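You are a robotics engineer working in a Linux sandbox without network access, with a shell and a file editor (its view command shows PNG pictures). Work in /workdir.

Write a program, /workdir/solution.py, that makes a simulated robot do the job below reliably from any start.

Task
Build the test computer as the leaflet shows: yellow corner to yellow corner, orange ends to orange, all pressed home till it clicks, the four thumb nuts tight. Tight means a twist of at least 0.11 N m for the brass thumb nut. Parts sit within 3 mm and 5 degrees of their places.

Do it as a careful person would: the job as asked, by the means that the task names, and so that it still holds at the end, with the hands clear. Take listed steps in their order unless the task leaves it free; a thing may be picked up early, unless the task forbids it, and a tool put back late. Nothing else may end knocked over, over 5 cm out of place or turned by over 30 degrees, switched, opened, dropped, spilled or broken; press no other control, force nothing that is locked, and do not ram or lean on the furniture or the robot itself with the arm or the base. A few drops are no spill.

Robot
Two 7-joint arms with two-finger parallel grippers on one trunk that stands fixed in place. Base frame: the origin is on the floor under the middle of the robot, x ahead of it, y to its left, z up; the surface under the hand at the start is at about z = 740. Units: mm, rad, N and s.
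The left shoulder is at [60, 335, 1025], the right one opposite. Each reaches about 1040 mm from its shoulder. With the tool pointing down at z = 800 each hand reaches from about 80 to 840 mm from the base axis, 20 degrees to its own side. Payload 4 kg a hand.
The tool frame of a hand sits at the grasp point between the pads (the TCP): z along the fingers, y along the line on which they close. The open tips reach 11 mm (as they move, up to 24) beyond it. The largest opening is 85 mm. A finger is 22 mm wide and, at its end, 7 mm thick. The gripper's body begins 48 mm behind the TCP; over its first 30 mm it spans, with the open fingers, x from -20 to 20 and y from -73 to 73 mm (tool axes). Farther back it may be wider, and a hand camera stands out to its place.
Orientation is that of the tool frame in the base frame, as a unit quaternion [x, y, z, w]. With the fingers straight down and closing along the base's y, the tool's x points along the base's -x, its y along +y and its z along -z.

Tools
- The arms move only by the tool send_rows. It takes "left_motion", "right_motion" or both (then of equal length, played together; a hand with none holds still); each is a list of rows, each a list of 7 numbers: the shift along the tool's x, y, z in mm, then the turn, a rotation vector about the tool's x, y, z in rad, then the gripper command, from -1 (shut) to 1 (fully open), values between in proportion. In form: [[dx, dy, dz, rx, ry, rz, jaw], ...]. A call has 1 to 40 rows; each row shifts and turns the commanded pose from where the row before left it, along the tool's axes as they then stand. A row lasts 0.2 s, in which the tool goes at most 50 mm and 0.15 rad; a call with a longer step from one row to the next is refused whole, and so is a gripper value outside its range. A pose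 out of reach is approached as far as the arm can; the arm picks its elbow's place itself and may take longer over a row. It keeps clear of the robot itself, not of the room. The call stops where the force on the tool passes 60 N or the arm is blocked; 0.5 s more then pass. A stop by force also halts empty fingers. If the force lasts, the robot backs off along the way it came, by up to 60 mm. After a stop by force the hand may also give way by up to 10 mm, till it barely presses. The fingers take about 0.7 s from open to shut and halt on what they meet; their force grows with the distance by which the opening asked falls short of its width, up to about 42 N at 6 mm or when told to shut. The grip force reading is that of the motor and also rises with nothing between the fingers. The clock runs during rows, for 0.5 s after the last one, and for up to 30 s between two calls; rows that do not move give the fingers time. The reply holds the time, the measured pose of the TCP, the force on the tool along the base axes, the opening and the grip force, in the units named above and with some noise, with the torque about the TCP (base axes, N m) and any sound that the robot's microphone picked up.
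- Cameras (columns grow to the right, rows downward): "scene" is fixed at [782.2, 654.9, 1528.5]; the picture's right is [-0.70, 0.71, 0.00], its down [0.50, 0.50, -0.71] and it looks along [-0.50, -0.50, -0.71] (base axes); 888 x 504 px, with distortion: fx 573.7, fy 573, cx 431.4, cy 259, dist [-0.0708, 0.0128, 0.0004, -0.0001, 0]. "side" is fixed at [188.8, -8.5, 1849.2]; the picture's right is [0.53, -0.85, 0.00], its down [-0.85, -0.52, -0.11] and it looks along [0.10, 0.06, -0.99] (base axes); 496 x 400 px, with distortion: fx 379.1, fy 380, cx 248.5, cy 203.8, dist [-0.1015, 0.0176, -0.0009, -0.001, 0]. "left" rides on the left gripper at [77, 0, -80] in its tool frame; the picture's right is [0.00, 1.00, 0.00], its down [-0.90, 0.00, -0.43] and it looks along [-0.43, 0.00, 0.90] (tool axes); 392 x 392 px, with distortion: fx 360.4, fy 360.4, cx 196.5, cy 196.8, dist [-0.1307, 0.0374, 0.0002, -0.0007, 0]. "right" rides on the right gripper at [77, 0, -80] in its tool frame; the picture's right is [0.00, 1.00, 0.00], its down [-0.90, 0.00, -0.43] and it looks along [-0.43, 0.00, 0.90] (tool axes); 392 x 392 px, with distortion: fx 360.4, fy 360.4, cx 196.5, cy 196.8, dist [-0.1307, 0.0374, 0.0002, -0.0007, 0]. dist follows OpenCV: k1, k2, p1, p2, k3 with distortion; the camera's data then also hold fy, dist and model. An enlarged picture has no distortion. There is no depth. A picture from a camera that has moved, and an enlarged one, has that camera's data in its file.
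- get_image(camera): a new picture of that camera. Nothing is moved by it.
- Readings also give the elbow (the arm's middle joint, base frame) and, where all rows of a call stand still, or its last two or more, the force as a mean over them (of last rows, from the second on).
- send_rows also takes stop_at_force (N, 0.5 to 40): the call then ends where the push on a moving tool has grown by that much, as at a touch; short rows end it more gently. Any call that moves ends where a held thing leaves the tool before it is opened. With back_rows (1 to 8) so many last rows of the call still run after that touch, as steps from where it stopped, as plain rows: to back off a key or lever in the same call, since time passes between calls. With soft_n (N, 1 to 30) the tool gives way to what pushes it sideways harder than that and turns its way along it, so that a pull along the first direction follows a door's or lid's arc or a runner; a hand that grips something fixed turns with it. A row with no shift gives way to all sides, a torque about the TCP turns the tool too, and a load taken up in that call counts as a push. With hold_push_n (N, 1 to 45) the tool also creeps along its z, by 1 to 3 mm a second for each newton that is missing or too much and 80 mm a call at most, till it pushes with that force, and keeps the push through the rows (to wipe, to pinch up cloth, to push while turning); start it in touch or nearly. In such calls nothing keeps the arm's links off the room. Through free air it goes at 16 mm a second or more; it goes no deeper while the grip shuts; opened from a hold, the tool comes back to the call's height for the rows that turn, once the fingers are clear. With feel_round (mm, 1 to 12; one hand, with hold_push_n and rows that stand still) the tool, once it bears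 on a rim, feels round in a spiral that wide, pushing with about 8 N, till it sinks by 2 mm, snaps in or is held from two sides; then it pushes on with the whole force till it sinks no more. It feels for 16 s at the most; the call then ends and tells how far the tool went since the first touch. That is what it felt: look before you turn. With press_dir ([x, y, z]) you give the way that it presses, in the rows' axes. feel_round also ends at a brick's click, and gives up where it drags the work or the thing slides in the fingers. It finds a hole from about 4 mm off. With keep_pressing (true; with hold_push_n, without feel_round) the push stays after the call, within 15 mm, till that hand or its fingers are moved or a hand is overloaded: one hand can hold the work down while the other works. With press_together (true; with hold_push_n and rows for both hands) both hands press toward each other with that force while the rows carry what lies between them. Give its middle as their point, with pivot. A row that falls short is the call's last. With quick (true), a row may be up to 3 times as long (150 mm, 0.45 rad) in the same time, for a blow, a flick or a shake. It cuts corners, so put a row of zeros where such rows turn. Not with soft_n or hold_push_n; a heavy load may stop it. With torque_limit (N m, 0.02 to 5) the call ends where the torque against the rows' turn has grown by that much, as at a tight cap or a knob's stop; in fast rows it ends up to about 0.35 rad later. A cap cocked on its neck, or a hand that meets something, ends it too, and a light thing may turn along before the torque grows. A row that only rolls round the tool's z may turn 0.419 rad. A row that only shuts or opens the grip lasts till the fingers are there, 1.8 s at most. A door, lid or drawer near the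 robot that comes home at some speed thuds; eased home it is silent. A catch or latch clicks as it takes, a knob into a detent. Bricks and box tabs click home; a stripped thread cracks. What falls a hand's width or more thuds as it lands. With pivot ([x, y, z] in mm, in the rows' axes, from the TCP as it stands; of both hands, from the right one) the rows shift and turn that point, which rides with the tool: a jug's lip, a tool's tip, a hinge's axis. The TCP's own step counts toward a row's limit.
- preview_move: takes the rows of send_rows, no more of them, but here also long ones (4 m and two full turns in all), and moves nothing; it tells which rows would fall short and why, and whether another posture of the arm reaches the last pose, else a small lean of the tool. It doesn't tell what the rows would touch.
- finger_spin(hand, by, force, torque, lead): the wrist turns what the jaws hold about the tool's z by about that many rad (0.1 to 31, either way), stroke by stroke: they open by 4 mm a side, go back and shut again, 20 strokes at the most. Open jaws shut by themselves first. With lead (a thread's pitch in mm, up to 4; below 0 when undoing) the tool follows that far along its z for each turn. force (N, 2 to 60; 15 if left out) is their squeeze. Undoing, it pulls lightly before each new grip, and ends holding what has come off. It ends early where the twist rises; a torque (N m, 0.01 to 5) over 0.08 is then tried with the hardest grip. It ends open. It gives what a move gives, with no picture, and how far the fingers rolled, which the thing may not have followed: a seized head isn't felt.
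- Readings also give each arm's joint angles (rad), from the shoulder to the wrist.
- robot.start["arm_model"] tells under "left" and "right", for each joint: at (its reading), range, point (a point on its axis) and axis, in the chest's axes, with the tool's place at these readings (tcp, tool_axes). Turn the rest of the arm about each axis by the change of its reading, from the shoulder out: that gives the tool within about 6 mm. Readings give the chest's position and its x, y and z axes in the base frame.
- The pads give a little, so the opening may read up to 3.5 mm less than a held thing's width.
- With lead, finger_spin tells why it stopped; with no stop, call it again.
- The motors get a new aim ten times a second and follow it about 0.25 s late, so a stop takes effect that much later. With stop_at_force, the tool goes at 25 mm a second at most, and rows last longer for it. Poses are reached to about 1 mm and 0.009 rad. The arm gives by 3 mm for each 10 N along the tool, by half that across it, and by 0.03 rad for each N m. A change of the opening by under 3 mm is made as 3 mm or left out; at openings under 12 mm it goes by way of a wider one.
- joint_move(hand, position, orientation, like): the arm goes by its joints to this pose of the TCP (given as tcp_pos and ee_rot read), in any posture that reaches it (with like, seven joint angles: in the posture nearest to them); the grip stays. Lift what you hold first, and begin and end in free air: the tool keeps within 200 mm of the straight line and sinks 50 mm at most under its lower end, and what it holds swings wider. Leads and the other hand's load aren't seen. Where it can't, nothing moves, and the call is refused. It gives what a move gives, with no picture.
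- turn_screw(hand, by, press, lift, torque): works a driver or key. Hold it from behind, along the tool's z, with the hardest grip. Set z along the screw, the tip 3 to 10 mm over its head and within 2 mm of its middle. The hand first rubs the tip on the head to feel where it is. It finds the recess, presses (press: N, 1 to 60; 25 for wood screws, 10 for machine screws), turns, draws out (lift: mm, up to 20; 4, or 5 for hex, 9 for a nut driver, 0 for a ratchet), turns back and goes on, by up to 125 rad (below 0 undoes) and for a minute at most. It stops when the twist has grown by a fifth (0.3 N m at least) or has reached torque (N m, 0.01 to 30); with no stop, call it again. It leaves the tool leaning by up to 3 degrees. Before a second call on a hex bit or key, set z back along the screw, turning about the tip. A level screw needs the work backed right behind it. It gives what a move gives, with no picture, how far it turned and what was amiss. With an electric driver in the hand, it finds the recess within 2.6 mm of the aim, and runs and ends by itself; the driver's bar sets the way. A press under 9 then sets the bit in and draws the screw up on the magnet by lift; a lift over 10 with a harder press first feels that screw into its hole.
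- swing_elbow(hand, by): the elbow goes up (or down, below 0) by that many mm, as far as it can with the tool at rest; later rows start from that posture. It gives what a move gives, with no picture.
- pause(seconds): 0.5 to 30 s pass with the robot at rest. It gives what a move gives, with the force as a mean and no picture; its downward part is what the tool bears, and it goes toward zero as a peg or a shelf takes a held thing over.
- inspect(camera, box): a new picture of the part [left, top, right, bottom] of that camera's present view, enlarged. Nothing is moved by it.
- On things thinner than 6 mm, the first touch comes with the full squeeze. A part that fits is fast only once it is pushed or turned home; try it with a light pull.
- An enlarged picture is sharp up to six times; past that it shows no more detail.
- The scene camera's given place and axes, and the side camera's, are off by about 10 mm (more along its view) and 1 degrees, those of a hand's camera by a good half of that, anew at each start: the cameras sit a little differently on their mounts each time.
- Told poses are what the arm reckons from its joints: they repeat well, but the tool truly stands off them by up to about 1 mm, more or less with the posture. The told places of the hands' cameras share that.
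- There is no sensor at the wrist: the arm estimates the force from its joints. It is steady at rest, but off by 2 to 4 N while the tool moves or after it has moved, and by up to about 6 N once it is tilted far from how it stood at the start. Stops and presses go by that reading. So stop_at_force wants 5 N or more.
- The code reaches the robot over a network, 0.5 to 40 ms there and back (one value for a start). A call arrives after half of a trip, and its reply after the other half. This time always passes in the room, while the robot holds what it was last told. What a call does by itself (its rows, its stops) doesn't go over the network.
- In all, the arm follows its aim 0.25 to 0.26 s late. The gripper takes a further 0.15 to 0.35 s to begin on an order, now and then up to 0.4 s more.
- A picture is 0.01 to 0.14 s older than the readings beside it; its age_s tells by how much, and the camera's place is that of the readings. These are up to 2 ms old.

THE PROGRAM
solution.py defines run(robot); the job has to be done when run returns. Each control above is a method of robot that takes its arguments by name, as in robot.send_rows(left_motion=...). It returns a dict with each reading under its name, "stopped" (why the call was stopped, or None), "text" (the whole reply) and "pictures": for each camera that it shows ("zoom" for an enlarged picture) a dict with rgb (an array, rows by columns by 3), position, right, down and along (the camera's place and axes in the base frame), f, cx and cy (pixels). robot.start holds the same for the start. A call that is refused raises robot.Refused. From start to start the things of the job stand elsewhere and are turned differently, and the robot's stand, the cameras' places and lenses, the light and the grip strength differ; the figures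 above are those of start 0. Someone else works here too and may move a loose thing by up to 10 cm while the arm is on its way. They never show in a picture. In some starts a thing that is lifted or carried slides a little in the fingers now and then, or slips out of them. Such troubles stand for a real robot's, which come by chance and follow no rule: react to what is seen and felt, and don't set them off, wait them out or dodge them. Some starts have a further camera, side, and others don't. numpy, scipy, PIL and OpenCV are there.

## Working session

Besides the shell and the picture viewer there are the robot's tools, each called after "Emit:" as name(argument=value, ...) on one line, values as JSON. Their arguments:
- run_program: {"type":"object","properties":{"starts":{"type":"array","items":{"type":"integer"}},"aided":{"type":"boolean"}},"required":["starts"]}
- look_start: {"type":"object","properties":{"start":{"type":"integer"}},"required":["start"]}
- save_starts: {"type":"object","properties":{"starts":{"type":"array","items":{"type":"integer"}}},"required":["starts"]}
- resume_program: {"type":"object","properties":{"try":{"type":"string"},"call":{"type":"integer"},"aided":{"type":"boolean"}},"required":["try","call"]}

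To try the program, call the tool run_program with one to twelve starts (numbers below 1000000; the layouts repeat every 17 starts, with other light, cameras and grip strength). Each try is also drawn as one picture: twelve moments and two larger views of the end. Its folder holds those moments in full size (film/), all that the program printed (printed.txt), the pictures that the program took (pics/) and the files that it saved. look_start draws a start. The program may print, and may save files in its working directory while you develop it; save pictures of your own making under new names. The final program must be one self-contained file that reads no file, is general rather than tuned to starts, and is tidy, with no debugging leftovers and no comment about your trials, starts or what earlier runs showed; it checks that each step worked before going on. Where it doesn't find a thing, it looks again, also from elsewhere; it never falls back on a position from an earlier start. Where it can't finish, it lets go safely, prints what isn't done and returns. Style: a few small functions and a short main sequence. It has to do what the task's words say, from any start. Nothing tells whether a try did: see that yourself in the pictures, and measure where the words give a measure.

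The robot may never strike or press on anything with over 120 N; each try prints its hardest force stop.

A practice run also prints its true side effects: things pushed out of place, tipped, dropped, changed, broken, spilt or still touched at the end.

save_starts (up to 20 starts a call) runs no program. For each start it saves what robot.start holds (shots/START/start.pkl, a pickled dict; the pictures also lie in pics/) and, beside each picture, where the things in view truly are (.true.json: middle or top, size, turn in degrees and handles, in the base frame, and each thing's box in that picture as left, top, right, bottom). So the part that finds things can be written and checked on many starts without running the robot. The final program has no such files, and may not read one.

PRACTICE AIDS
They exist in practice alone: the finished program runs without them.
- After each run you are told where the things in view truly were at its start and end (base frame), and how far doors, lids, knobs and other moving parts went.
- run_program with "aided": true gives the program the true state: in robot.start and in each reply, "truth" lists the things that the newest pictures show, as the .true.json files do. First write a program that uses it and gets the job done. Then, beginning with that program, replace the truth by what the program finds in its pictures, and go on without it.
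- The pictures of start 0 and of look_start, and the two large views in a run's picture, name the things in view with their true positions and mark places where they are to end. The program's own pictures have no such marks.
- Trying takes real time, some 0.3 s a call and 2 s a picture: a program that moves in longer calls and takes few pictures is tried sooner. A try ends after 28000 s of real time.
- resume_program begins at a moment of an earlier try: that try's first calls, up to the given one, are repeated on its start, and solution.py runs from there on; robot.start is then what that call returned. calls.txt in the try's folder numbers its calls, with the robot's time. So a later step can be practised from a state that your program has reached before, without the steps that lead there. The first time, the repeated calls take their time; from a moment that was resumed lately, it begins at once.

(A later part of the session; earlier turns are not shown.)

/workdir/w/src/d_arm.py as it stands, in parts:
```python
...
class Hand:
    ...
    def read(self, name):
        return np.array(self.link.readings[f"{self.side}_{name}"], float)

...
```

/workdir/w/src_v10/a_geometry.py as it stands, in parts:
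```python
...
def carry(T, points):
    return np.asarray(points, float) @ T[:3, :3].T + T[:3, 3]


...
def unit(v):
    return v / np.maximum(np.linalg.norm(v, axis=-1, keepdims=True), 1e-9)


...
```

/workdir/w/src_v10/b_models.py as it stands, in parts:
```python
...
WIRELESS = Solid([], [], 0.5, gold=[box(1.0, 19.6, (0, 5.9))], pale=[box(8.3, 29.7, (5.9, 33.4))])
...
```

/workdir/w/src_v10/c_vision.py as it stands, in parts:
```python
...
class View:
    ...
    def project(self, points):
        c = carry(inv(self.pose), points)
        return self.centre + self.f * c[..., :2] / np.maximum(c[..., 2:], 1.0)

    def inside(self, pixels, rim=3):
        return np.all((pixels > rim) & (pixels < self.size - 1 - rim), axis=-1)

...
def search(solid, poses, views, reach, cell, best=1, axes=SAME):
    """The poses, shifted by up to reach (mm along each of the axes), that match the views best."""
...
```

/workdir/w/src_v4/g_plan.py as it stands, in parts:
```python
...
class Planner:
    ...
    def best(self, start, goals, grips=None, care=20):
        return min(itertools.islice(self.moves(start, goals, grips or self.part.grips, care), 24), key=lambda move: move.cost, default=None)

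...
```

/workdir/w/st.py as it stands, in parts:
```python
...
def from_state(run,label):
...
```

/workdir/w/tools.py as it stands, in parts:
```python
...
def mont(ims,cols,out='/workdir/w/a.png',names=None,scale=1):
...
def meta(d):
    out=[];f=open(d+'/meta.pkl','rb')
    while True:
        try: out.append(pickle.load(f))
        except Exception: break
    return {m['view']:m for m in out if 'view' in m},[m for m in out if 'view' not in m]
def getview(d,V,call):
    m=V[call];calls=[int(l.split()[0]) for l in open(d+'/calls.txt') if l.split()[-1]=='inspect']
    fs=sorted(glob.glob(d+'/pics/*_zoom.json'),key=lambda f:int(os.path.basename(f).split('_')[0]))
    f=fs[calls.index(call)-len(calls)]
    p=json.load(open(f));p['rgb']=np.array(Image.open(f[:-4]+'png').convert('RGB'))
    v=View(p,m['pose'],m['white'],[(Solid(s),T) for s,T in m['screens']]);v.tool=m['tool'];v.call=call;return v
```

View /workdir/w/a.png

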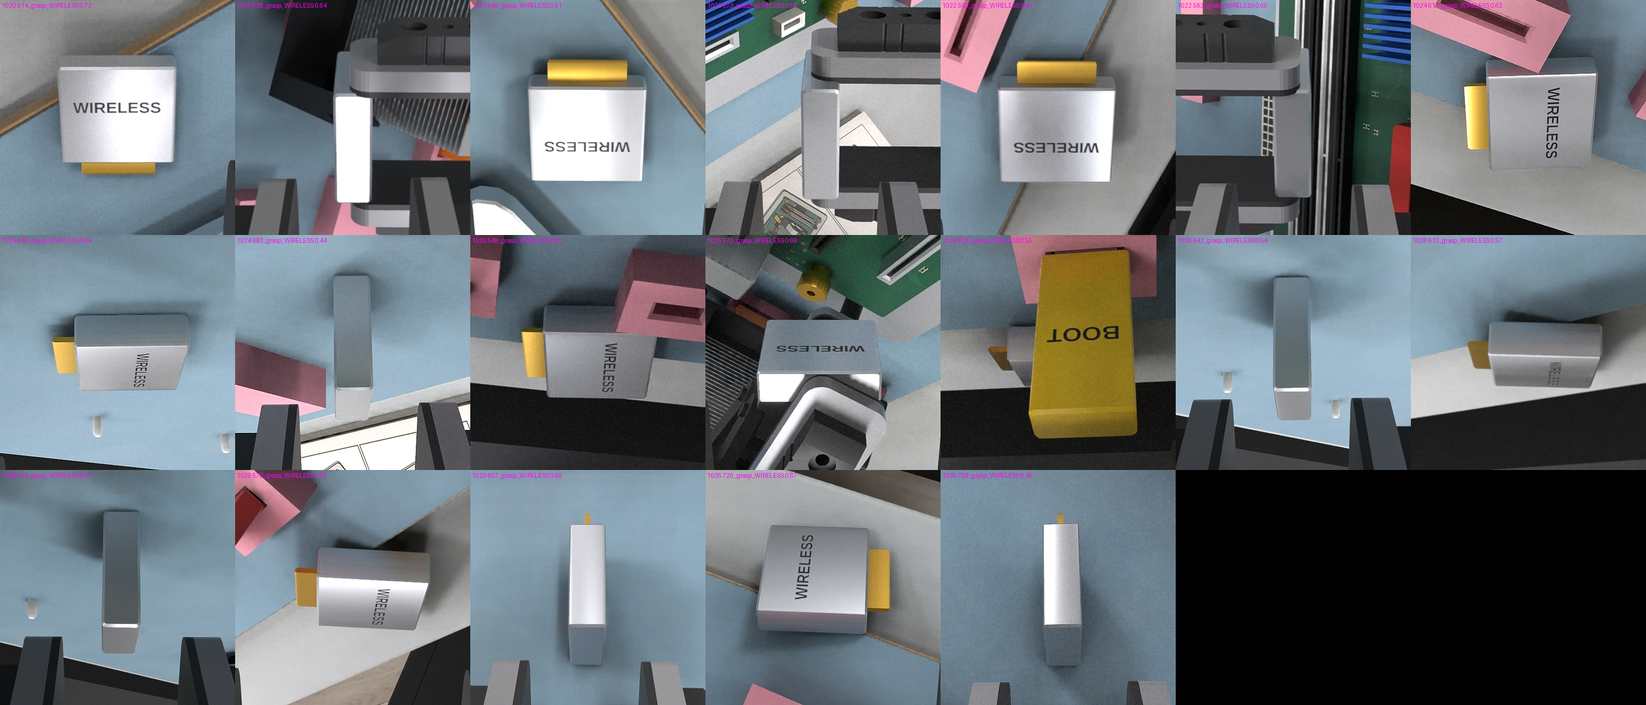

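```bash
cd /workdir; cat > w/t46.py <<'EOF'
exec(open('/workdir/w/st.py').read())
ims=[];ks=[]
for d in sorted(glob.glob('/workdir/runs/035_start*')):
    run=d.split('/')[-1]; b=from_state(run,8); w=b.parts[7].pose; mid=carry(w,WIRELESS.middle)
    c0=int(re.search(r'before 8 .* call (\d+)',open(d+'/log.txt').read())[1]); c1=int(re.search(r'before 13 .* call (\d+)',open(d+'/log.txt').read())[1])
    V,D=meta(d); best={}
    for c,m in V.items():
        if not c0<c<c1: continue
        eye=m['pose'][:3,3]; e=unit(eye-mid)
        if abs(e[0])<0.3: continue
        v=getview(d,V,c); px=v.project(mid)
        if not v.inside(px,15): continue
        s=v.f/np.linalg.norm(eye-mid)*abs(e[0]); k=int(np.sign(e[0]))
        if s>best.get(k,(0,))[0]: best[k]=(s,c,px,v.f/np.linalg.norm(eye-mid),v)
    for k in (-1,1):
        if k in best:
            s,c,px,sc,v=best[k]; r=int(28*sc); im=cv2.getRectSubPix(np.clip(v.rgb,0,255).astype(np.uint8),(2*r,2*r),tuple(map(float,px)))
            ims.append(cv2.resize(im,(200,200),interpolation=cv2.INTER_CUBIC)); ks.append('%s from %+dx'%(run[-4:],k))
mont(ims,8,names=ks)
EOF
python3 w/t46.py
```

```text
(no output)
```

View /workdir/w/a.png

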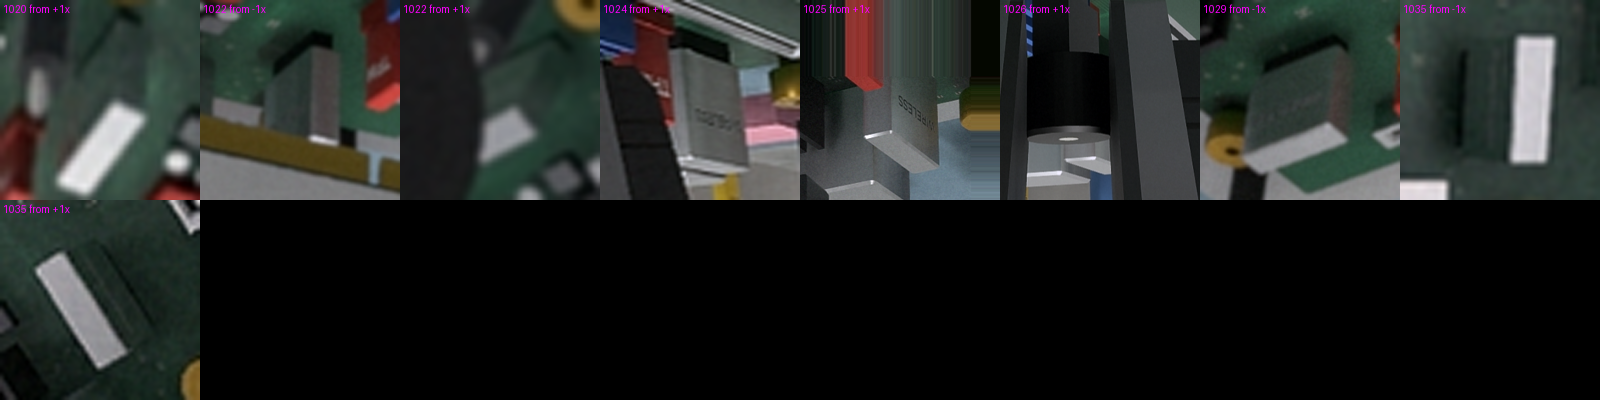

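```bash
cd /workdir; ls; cat w/build.sh; wc -l w/src/*.py; ls runs 2>/dev/null | tail -5
```

```text
__pycache__
pics
runs
shots
solution.py
start0
w
#!/bin/bash
# build.sh [flags as python] -> solution.py = src + dev (+ flags);  build.sh final -> src only
cd /workdir
if [ "$1" = final ]; then cat w/src/*.py > solution.py; else { cat w/src/*.py w/dev.py; for a in "$@"; do if [ -f "$a" ]; then cat "$a"; else echo "$a"; fi; done; } > solution.py; fi
python3 -m py_compile solution.py
  177 w/src/a_geometry.py
  190 w/src/b_models.py
  239 w/src/c_vision.py
  215 w/src/d_arm.py
  163 w/src/e_bench.py
  249 w/src/f_find.py
  152 w/src/g_plan.py
  265 w/src/h_skills.py
   82 w/src/z_main.py
 1732 total
035_start1025
035_start1026
035_start1028
035_start1029
035_start1035
```

```bash
cd /workdir; cat w/src/a_geometry.py w/src/b_models.py
```

```text
import collections
import contextlib
import functools
import itertools
import re

import cv2
import numpy as np
from scipy.spatial.transform import Rotation


class Trouble(Exception):
    """A step did not come out as it should."""


# ---------------------------------------------------------------- poses (4 x 4 matrices, mm)

def shift(x=0.0, y=0.0, z=0.0):
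    T = np.eye(4)
    T[:3, 3] = x, y, z
    return T


def twist(v):
    """The pose with shift v[:3] and rotation vector v[3:]."""
    T = shift(*v[:3])
    T[:3, :3] = cv2.Rodrigues(np.array(v[3:6], float))[0]
    return T


def untwist(T):
    return np.r_[T[:3, 3], Rotation.from_matrix(T[:3, :3]).as_rotvec()]


def turn(axis, degrees):
    return twist(np.radians(degrees) * np.eye(6)[3 + "xyz".index(axis)])


def inv(T):
    back = np.eye(4)
    back[:3, :3] = T[:3, :3].T
    back[:3, 3] = -T[:3, 3] @ T[:3, :3]
    return back


def carry(T, points):
    return np.asarray(points, float) @ T[:3, :3].T + T[:3, 3]


def apart(A, B):
    """Distance (mm) and angle (degrees) between two poses."""
    v = untwist(inv(A) @ B)
    return np.linalg.norm(v[:3]), np.degrees(np.linalg.norm(v[3:]))


def unit(v):
    return v / np.maximum(np.linalg.norm(v, axis=-1, keepdims=True), 1e-9)


def slant(T):
    """Degrees between a tool's or camera's z and straight down."""
    return np.degrees(np.arccos(np.clip(-T[2, 2], -1, 1)))


SAME, DOWN = np.eye(4), turn("y", 180)


# ---------------------------------------------------------------- solids made of boxes and upright rods

def box(x, y, z):
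    """A box; each extent is a (from, to) pair, or a width centred on zero."""
    lo, hi = np.array([e if isinstance(e, tuple) else (-e / 2, e / 2) for e in (x, y, z)], float).T
    return np.r_[(lo + hi) / 2, np.abs(hi - lo) / 2, 0]


def block(x, y, dx, dy, z):
    return box((x - dx / 2, x + dx / 2), (y - dy / 2, y + dy / 2), z)


def rod(x, y, diameter, z):
    return np.r_[block(x, y, diameter, diameter, z)[:6], 1]


CORNERS = np.array(list(itertools.product((-1, 1), repeat=3)), float)


class Solid:
    """Pieces fill space and may be listed under their colour, where flat ones are only paint; marks only add edges."""

    def __init__(self, pieces=(), marks=(), spacing=1.0, **painted):
        self.pieces = np.array([piece for piece in itertools.chain(pieces, *painted.values()) if piece[3:6].all()])
        self.drawn, self.spacing, self.painted = np.array([*self.pieces, *marks]), spacing, painted
        self.corners = (self.pieces[:, None, :3] + CORNERS * self.pieces[:, None, 3:6]).reshape(-1, 3)
        self.middle = (self.corners.min(0) + self.corners.max(0)) / 2
        self.radius = np.linalg.norm(self.corners - self.middle, axis=1).max()
        self.body = self.pieces[:, 3:6].prod(1).argmax()

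    def edges(self):
        """Rows of piece number, place in the piece (-1..1), direction, and side for a rod's flank."""
        rows = []
        for k, piece in enumerate(self.drawn):
            half = piece[3:6]
            ends = [(-1, 1) if h else (1,) for h in half]
            if piece[6]:
                rim = np.pi * self.spread(np.pi * half[0])
                rows += [(k, np.cos(a), np.sin(a), z, -np.sin(a), np.cos(a), 0, 0) for z in ends[2] for a in rim]
                rows += [(k, 0, 0, z, 0, 0, 1, side) for side in (-1, 1) for z in self.spread(half[2])]
                continue
            for axis in range(3):
                places = itertools.product(*[self.spread(half[i]) if i == axis else ends[i] for i in range(3)])
                rows += [(k, *place, *np.eye(3)[axis], 0) for place in places]
        return np.array(rows)

    def patches(self):
        """Points spread over the painted faces, as many for each colour, and the names of their colours."""
        chance, points = np.random.default_rng(0), []
        for pieces in map(np.array, self.painted.values()):
            areas = (pieces[:, [4, 5, 3]] * pieces[:, [5, 3, 4]]).ravel()
            for face in chance.choice(len(areas), 150, p=areas / areas.sum()):
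                piece, place = pieces[face // 3], chance.uniform(-0.75, 0.75, 3)
                if piece[6] and face % 3 < 2:
                    place[:2] = unit(place[:2])
                else:
                    place[face % 3] = np.sign(place[face % 3])
                points.append(piece[:3] + piece[3:6] * place)
        return np.reshape(points, (-1, 3)), np.repeat(list(self.painted), 150)

    def paint(self, colour):
        """Points on the faces of that colour, or with no colour the corners."""
        return self.patches[0][self.patches[1] == colour] if colour else self.corners

    def spread(self, half):
        n = round(2 * half / self.spacing)
        return (np.arange(n) + 0.5) * 2 / max(n, 1) - 1

    def edge_points(self, rows, eye):
        """Where these edge rows lie as seen from the eye, or from each of several eyes."""
        piece = self.drawn[rows[:, 0].astype(int)]
        way = eye[..., None, :2] - piece[:, :2]
        flank = np.arccos(np.minimum(1, piece[:, 3] / (np.linalg.norm(way, axis=-1) + 1e-6)))
        a = np.arctan2(way[..., 1], way[..., 0]) + rows[:, 7] * flank
        return piece[:, :3] + piece[:, 3:6] * (rows[:, 1:4] + np.stack([np.cos(a), np.sin(a), 0 * a], -1) * np.abs(rows[:, 7:]))

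    def hides(self, points, eye, grow=-0.03):
        """Which points have a piece between them and the eye."""
        points, way = (np.moveaxis(a, -1, 0).astype(np.float32) for a in (points, eye - points + 1e-5))
        hidden = np.zeros(points.shape[1:], bool)
        for piece in self.pieces.astype(np.float32):
            start, half = [p - c for p, c in zip(points, piece)], piece[3:6] + np.float32(grow)
            spans = [(-s / w, h / np.abs(w)) for s, w, h in zip(start, way, half)]
            if piece[6]:
                a = way[0] ** 2 + way[1] ** 2
                square = half[0] ** 2 * a - (start[0] * way[1] - start[1] * way[0]) ** 2
                spans[:2] = [(-(start[0] * way[0] + start[1] * way[1]) / a, np.sign(square) * np.sqrt(np.abs(square)) / a)]
            enter = functools.reduce(np.maximum, [mid - reach for mid, reach in spans], 0)
            hidden |= enter < functools.reduce(np.minimum, [mid + reach for mid, reach in spans], 1)
        return hidden

    def at(self, T):
        """The pieces as rows of middle, half sizes and axes, in the frame that T leads to."""
        return np.c_[carry(T, self.pieces[:, :3]), self.pieces[:, 3:6], np.tile(T[:3, :3].T.ravel(), (len(self.pieces), 1))]


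def gaps(first, second, moves=np.zeros((1, 3))):
    """The least gap, up to 40 mm, between two sets of boxes, for each shift of the first set (separating axes)."""
    between = second[None, :, :3] - first[:, None, :3] - moves.mean(0)
    moves = moves - moves.mean(0)
    size = np.linalg.norm(first[:, 3:6], axis=1)[:, None] + np.linalg.norm(second[:, 3:6], axis=1)
    i, j = np.nonzero(np.linalg.norm(between, axis=2) - size < 40 + np.abs(moves).max())
    A, B = first[i, 6:].reshape(-1, 3, 3), second[j, 6:].reshape(-1, 3, 3)
    axes = unit(np.concatenate([A, B, np.cross(A[:, :, None], B[:, None] + 1e-5).reshape(-1, 9, 3)], axis=1))
    spans = np.abs(axes @ A.transpose(0, 2, 1)) @ first[i, 3:6, None] + np.abs(axes @ B.transpose(0, 2, 1)) @ second[j, 3:6, None]
    along, sway = axes @ between[i, j, :, None], np.abs(axes) @ np.abs(moves).max(0)[:, None]
    near = (np.abs(along) - spans - sway).max(axis=(1, 2), initial=-np.inf) <= (np.abs(along) - spans + sway).max(axis=1).min(initial=40)
    return (np.abs(along[near] - axes[near] @ moves.T) - spans[near]).max(axis=1).min(axis=0, initial=40)


# ---------------------------------------------------------------- the gripper, in the tool's frame

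def tip_reach(opening):
    return np.sqrt(57.49 ** 2 - (opening / 2 - 5.6) ** 2) - 33


@functools.cache
def fingers(narrow, wide):
    """The room that the fingers take between two openings."""
    near, far, pieces = tip_reach(wide), tip_reach(narrow), [box(40, 138, (-100, -58)), box(30, 60, (-70, -46))]
    for s in (-1, 1):
        inner, outer = s * narrow / 2, s * wide / 2
        pieces += [box(22, (inner, outer + s * 6.5), (near - 38, far - 3)), box(16, (inner, outer + s * 6.5), (far - 3, far)),
                   box(15, (inner, outer + s * 11), (near - 38, far - 6.5)), box(15, (inner, outer + s * 13.2), (near - 38, far - 9.5)),
                   *(box(width, (inner, s * (wide / 2 + 32 + max(37 - wide / 2, 0) * share)), (-70, far - back))
                     for width, back, share in ((30, 38, 0.15), (38, 54, 0.45), (38, 68, 0.75)))]
    return Solid(pieces)


WRIST = Solid([box(78, 80, (-150, -95)), box((-58, 0), 50, (-122, -82)),
               box((0, 102), 34, (-130, -81)), box(96, 110, (-310, -140)), box((0, 85), 92, (-170, -132))])
SIGHT, SIGHT_PLACE = Solid([box(14, 18, (-130, -28))]), shift(z=20) @ turn("y", -37)
PALM = Solid([box(30, 60, (-70, -36))])
PAD_AXES = turn("x", 90)
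OPEN_PADS = Solid([piece for s in (-1, 1) for piece in (
    box(22, (-26.5, 6), (s * 42.6, s * 44.1)), box(22, (-26.5, 6), (s * 44.1, s * 49.1)),
    box(12, (5.9, 11), (s * 42.6, s * 49.1)), *(rod(x, 6, 10, (s * 42.6, s * 49.1)) for x in (-6, 6)))], spacing=0.5)


# ---------------------------------------------------------------- the bench, in the frame of the seated board

TABLE, MAT, TABLE_EDGE = -38.2, -27.2, -200
STUDS = [(52, -96), (86, 96), (-86, 96), (-86, -68)]
POST = (81.1, -116.1)
PLATE = Solid([box((-107.6, 127.6), (-146.6, 122.6), (-21.6, -13.6)), rod(*POST, 10.6, (-13.6, 79.3)), rod(*POST, 3.7, (79.3, 87.5)),
               *(rod(*stud, 8.4, (-13.6, -1.6)) for stud in STUDS), *(rod(*stud, 3.8, (-1.6, 8.2)) for stud in STUDS)],
              [block(0, y, 121, 41, (-13.6, -13.6)) for y in (-60, 0, 60)], 1.5)
STUD = Solid([rod(0, 0, 3.8, (0, 8.2))], [rod(0, 0, 1.7, (10.4, 10.4))], 0.25)
HOLDERS = Solid([block(x, y, dx, dy, (MAT, MAT + height)) for x, y, dx, dy, height in (
    (-58.2, -207.1, 26, 26, 13.6), (-62.2, -289.1, 48, 48, 15), (-62.2, -372.1, 20, 20, 8.6), (-128.2, -207.1, 18, 36, 9),
    (-128.2, -262.1, 19, 27.5, 10), (-128.2, -317.1, 18, 25.5, 10), (-128.2, -372.1, 20, 27.5, 13), (54.8, -227.1, 44, 44, 8),
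    (54.8, -295.1, 95, 40.5, 12), (44.3, -353.1, 148, 20, 14), (44.3, -401.1, 148, 20, 14), (147.5, -274.2, 17, 96, 9.5),
    (59.8, 202.9, 152, 25, 14), (59.8, 332.9, 152, 25, 14), *((-100, y, 4, 4, 3) for y in (183, 236, 291, 347)))])
FLOORING = Solid([box((TABLE_EDGE, 700), 2000, (-100, TABLE)), box((-159.5, 178.5), (-422, 396.5), (TABLE, MAT))])
KIT = Solid(PLATE.pieces[1:], PLATE.drawn[len(PLATE.pieces):], 4, pink=HOLDERS.pieces, teal=FLOORING.pieces[1:], pale=PLATE.pieces[:1])
FURNITURE = Solid([box((-140, 300), (-730, -488), (TABLE, 17)), box((-140, 300), (-730, -515), (TABLE, 30)), box((-170, 330), (425, 750), (TABLE, 50)),
                   box((-200, 900), (-900, -735), (TABLE, 900)), box((-600, -208), 2000, (-100, -10))])
LEAFLET = Solid([box((0, 297), 420, (-1, 0))], [], 3)
LEAFLET_STAND, LEAFLET_STRIP = (Solid([box((0, 330), width, (-100, 4))]) for width in (432, 720))
UNSEEN = Solid([box((200, 1200), 3000, (700, 900))])
TRUNK = Solid([rod(60, 335, 110, (700, 1080)), rod(60, -335, 110, (700, 1080)), rod(0, 0, 90, (700, 1700))])


# ---------------------------------------------------------------- the parts, each upright with the end that goes in at z = 0

class Grip:
    """A bearing of the tool to a pair of faces, in the part's frame, with the width between them and how little it is liked."""

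    def __init__(self, solid, pose, width, face, rolls, cost):
        self.solid, self.pose, self.width, self.face, self.rolls, self.cost = solid, pose, width, face, rolls, cost

    def shifts(self):
        """The shifts along the faces that give the pads a hold, what each costs, and how a push on the part would lever it round."""
        points, area = self.face
        (x, _, z), tip = carry(inv(self.pose), points).T, tip_reach(self.width)
        depths = z.min() - tip + np.linspace(2, min(np.ptp(z) + 8, 32), 24)
        moves = np.array(list(itertools.product(np.linspace(-1, 1, 13) * (x.max() + 7), [0], depths)))
        outward = np.hypot(np.maximum(np.abs(x - moves[:, :1]) - 6, 0), np.maximum(z - moves[:, 2:] - tip + 5, 0))
        hold = np.clip((4.3 - outward) / 2.3, 1e-6, 1)
        contact, share = area * hold.mean(1), hold / hold.sum(1, keepdims=True)
        costs = 40 / contact + 6 * np.maximum(14 - contact, 0) + np.hypot(share @ x, share @ z) / 8
        levers = np.cross(share @ points, self.pose[:3, 1])[:, 2] ** 2 / (share @ (x ** 2 + z ** 2) - (share @ x) ** 2 - (share @ z) ** 2 + 4)
        gripper = np.vstack([solid.at(self.pose) for solid in (fingers(self.width + 1, self.width + 10), PALM, WRIST)])
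        own = self.solid.at(SAME)
        own[:, 3:5] *= 1 - 0.3 * self.solid.pieces[:, 6:]
        fair = (contact > 5) & (gaps(gripper, own, moves @ self.pose[:3, :3].T) > 0.4)
        return moves[fair], costs[fair], levers[fair]


def grips(solid, piece, across, cost=0):
    """Grips all round a piece of the solid that close across z or across a bearing in degrees."""
    base = shift(*piece[:3]) @ (turn("x", 90) if across == "z" else turn("z", across - 90)) @ DOWN
    half = piece[3:6] * (0, 1, 1) if piece[6] else np.abs(piece[3:6] @ base[:3, :3])
    grid = np.array(list(itertools.product(np.linspace(-0.93, 0.93, 14), [0], np.linspace(-0.93, 0.93, 14))))
    face = carry(base, grid * half), np.maximum(2 * half[::2], 4).prod()
    return [Grip(solid, base @ turn("y", lean) @ turn("z", flip), round(2 * half[1], 1), face, piece[6], cost)
            for lean in range(0, 360, 10) for flip in (0, 180)]


def presses(z, opening=0, step=30):
    """Tool poses with the fingertips on a part's top, each with its opening."""
    return [(shift(z=z + tip_reach(opening)) @ turn("z", bearing) @ DOWN, opening) for bearing in range(0, 360, step)]


TRIAL, GENTLE, FIRM = 19, 25, 34  # forces that show whether a part gives way, and that press a small or a stiff one home


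class Part:
    """Seat is its place on the board, travel how far it slides in, home where its holder keeps it; with presses it clicks in."""

    def __init__(self, name, solid, holds, seat, travel, home=None, turns=(0, 180), presses=(), force=FIRM):
        self.name, self.solid, self.travel, self.turns, self.presses, self.force = name, solid, travel, turns, presses, force
        self.seat, self.home = shift(*seat), home and shift(*home)
        self.pose, self.last, self.seated, self.large = None, None, False, solid.radius > 50
        self.guess, self.troubled = (0, None), False
        self.grips = [grip for hold in holds for grip in grips(solid, *hold)]

    def tire_of(self, used):
        """Make the grips from that side less liked, so that further attempts come to differ."""
        for grip in self.grips:
            grip.cost += 1.2 * (grip.pose[:3, 2] @ used.pose[:3, 2] > 0.96)

    def lose(self):
        self.last, self.pose, self.guess = self.last if self.pose is None else self.pose, None, (0, None)


ROUND = range(0, 360, 30)
NUT_REST = 4.7  # the height over its seat at which a nut comes to rest on its stud
BOARD = Solid(
    [block(-35.5, -92.6, 114.5, 23.4, (0, 32.5)), block(-34.2, -68.1, 84.5, 16.1, (0, 20.3)),
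     block(-22, -5, 50.1, 50.1, (0, 3)), block(-84, 20, 9.6, 17.1, (0, 9.6)), block(47, -25, 8.7, 17.1, (0, 6.6)),
     block(40, -62, 6.4, 25, (0, 5.9)), block(47, 15, 18.1, 16.1, (0, 4)), block(72, -14.5, 7.8, 89.2, (0, 11)),
     block(83, 66, 7.7, 15.1, (0, 6.6)), block(-16, 97, 52.2, 10.2, (0, 12.5)), block(-27, -51.5, 78, 8, (0, 5)),
     *(rod(x, -5, 11.1, (0, 8)) for x in (-62, 18)), *(rod(47, y, 8.5, (0, 4)) for y in (1, 29)),
     *(block(-7, y, 144, 6.7, (0, 7)) for y in (54, 63.5, 73, 82.5)), *(rod(x, -42, 6, (0, 7)) for x in range(-62, 9, 10))],
    [block(-22, -5, 36.2, 36.2, (3.1, 3.1)), block(-22, -5, 16, 12, (3.1, 3.1)), *(rod(*stud, 4.6, (0, 0)) for stud in STUDS)], 1.2,
    green=[box(190, 210, (-1.6, 0))])
NUT = Solid([], [rod(0, 0, 4.4, (14, 14))], 0.4, gold=[rod(0, 0, 15, (5, 14)), rod(0, 0, 9.5, (0, 5))])
PROCESSOR = Solid([], [], 0.6, gold=[block(-12.5, 12.5, 5, 5, (5, 5))], green=[box(40, 40, (0, 1.3))], pale=[box(31.7, 31.7, (1.3, 5))])
FRAME = Solid([box(56.8, 56.8, (0, 6.8))], [box(34.7, 34.7, (6.8, 6.8))], 0.8,
              red=[piece for s in (-23, 23) for z in (0, 6.8) for piece in (block(s, 0, 10, 56, (z, z)), block(0, s, 56, 10, (z, z)))])
HEAT_SINK = Solid([rod(0, y, 3.4, (0, 4)) for y in (-14, 14)], [], 0.8,
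                  blue=[box(26, 36, (4, 7)), *(block(x, 0, 1.6, 36, (7, 18)) for x in np.linspace(-12.2, 12.2, 7))])
WIRELESS = Solid([], [], 0.5, gold=[box(1.0, 19.6, (0, 5.9))], pale=[box(8.3, 29.7, (5.9, 33.4))])
SECURITY = Solid([box(3, 11.6, (0, 6.5))], [], 0.4, red=[box(5.6, 15.4, (6.5, 27.7))])
BEEPER = Solid([], [rod(0, 0, 2.6, (23.7, 23.7))], 0.4, black=[rod(0, 0, 11.8, (14, 23.5)), box(5.1, 11, (6.1, 14)), box(2.5, 10, (0, 6.1))])
BOOT_STICK = Solid([], [], 0.5, gold=[box(7.5, 16.4, (9.4, 46.7))], pale=[box(4.4, 12, (0, 9.4))])
MEMORY = Solid([], [], 1.0, orange=[box((-66.5, -50), 6, (6, 35))], pale=[box((-50, 66.3), 6, (6, 35))], gold=[box(129, 1.3, (0, 6))])
COOLER = Solid(
    [box(84, 40.2, (37.5, 107.9)), box(92, 13.4, (15, 17)), *(rod(x, y, 5.9, (20, 109.6)) for x in (-28, 28) for y in (-12, 12)),
     *(piece for x in (-40, 40) for piece in (rod(x, 0, 4.2, (0.5, 15)), rod(x, 0, 8.6, (17, 23))))], [], 1.2,
    orange=[box(34, 34, (5.9, 14))],
    black=[box(88, (20, 48.7), (29, 32)), *(piece for s in (-1, 1) for piece in (block(s * 42.8, 34.3, 2.4, 28.8, (32, 68)), block(s * 38.6, 47.5, 10.8, 2.4, (32, 68))))])
FAN = Solid([box(79.6, 25, (0, 79.6))], [], 1.0, orange=[box(32.2, 20, (79.6, 81.4))])
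CARD = Solid([box((-1.6, 18.4), (-88.6, -87.6), (1.5, 77.2)), box((-1.6, 18.4), (-109.2, -87.6), (76.2, 77.2))], [rod(9.1, -101.6, 5.7, (77.2, 77.2))], 1.2,
             gold=[box(1.6, 80, (0, 8))], blue=[box(1.6, (-88.6, 60.5), (8, 66.5))], black=[box((0.8, 16.3), (-71.1, 51.1), (14.9, 65))])


def kit_parts():
    """The parts in the leaflet's order, each with the pieces by which it may be held and the ways across them."""
    def nut(x, y, z):
        holds = [(rod(0, 0, 16, (5, 14)), a) for a in range(0, 180, 15)] + [(box(6.6, 6.6, (0, 14)), "z")]
        return Part("thumb nut", NUT, holds, (x, y, z), 9, turns=ROUND)

    def memory(y, home):
        holds = [(box(110, 6, (20, 35)), 90), *((block(x, 0, 30, 1.3, (0, 35)), "z") for x in (-45, 0, 45))]
        return Part("memory module", MEMORY, holds, (-4.6, y, 1.5), 6, (44.8, home, MAT), (0,), presses(35))

    def module(name, solid, seat, travel, home, force=GENTLE):
        plug, body = sorted(solid.pieces, key=lambda piece: piece[2])
        top = body[2] + body[5]
        upper = box(*2 * body[3:5], (top - 18, top))
        holds = [(upper, 0), (upper, 90, 1), (box(*2 * plug[3:5], (0, top)), "z", 1)]
        return Part(name, solid, holds, seat, travel, home, presses=presses(top), force=force)

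    fins, rim = box(84, 40.2, (74, 107.9)), box(79.6, 25, (56, 79.6))
    return [
        Part("mainboard", BOARD, [(block(-20, -92.6, 30, 23.4, (19, 32.5)), 90)], (0, 0, 0), 10, (59.8, 267.9, -11.6), (0,)),
        *(nut(*stud, 0) for stud in STUDS[:3]),
        Part("processor", PROCESSOR, [(piece, a, cost) for piece, cost in zip(PROCESSOR.pieces, (4, 0)) for a in (0, 90)],
             (-22, -5, 3), 3, (-58.2, -207.1, -13.6), (0,)),
        Part("socket frame", FRAME, [(FRAME.pieces[0], a) for a in (0, 90)], (-22, -5, 0.5), 5, (-62.2, -289.1, -17.2),
             (0, 90, 180, 270), presses(6.8, 39, 90)),
        Part("chipset heat sink", HEAT_SINK, [(box(26, 36, (4, 18)), a, cost) for a, cost in ((0, 0), (90, 0.5), ("z", 2))],
             (47, 15, 0), 4, (-62.2, -372.1, -22.6), presses=presses(18)),
        module("wireless module", WIRELESS, (40, -62, 0.3), 6, (-128.2, -207.1, -23.2)),
        module("security module", SECURITY, (47, -25, 0.5), 6, (-128.2, -262.1, -23.2)),
        Part("beeper module", BEEPER, [(BEEPER.pieces[0], a) for a in range(0, 180, 15)] + [(box(2.5, 10, (0, 23.5)), "z", 1)]
             + [(BEEPER.pieces[1], a, 2) for a in (0, 90)], (83, 66, 0.5), 6, (-128.2, -317.1, -23.2), presses=presses(23.5), force=GENTLE),
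        module("boot stick", BOOT_STICK, (-84, 20, 0.5), 9, (-128.2, -372.1, -23.2), FIRM),
        memory(63.8, -353.1), memory(83.2, -401.1),
        Part("tower cooler", COOLER, [(fins, 90), (fins, 0)], (-22, -5, 2.4), 6, (54.8, -227.1, -25.2), (0,), presses(108)),
        Part("cooler fan", FAN, [(rim, 0), (rim, 90)], (-22, 28.3, 33.8), 80, (54.8, -295.1, MAT), presses=presses(81.4)),
        Part("video card", CARD, [(box((-0.8, 16.3), (-65, 35), (45, 65)), 0), *((block(0, y, 1.6, 24, (0, 66.5)), "z") for y in (-28, 28)),
                                  *((block(10, y, 12, 30, (14.9, 65)), "z") for y in (-55, 35))],
             (72.4, -14.5, 2), 9, (147.5, -274.2, MAT), (0,), presses(66.5)),
        nut(*POST, 79.3)]
```

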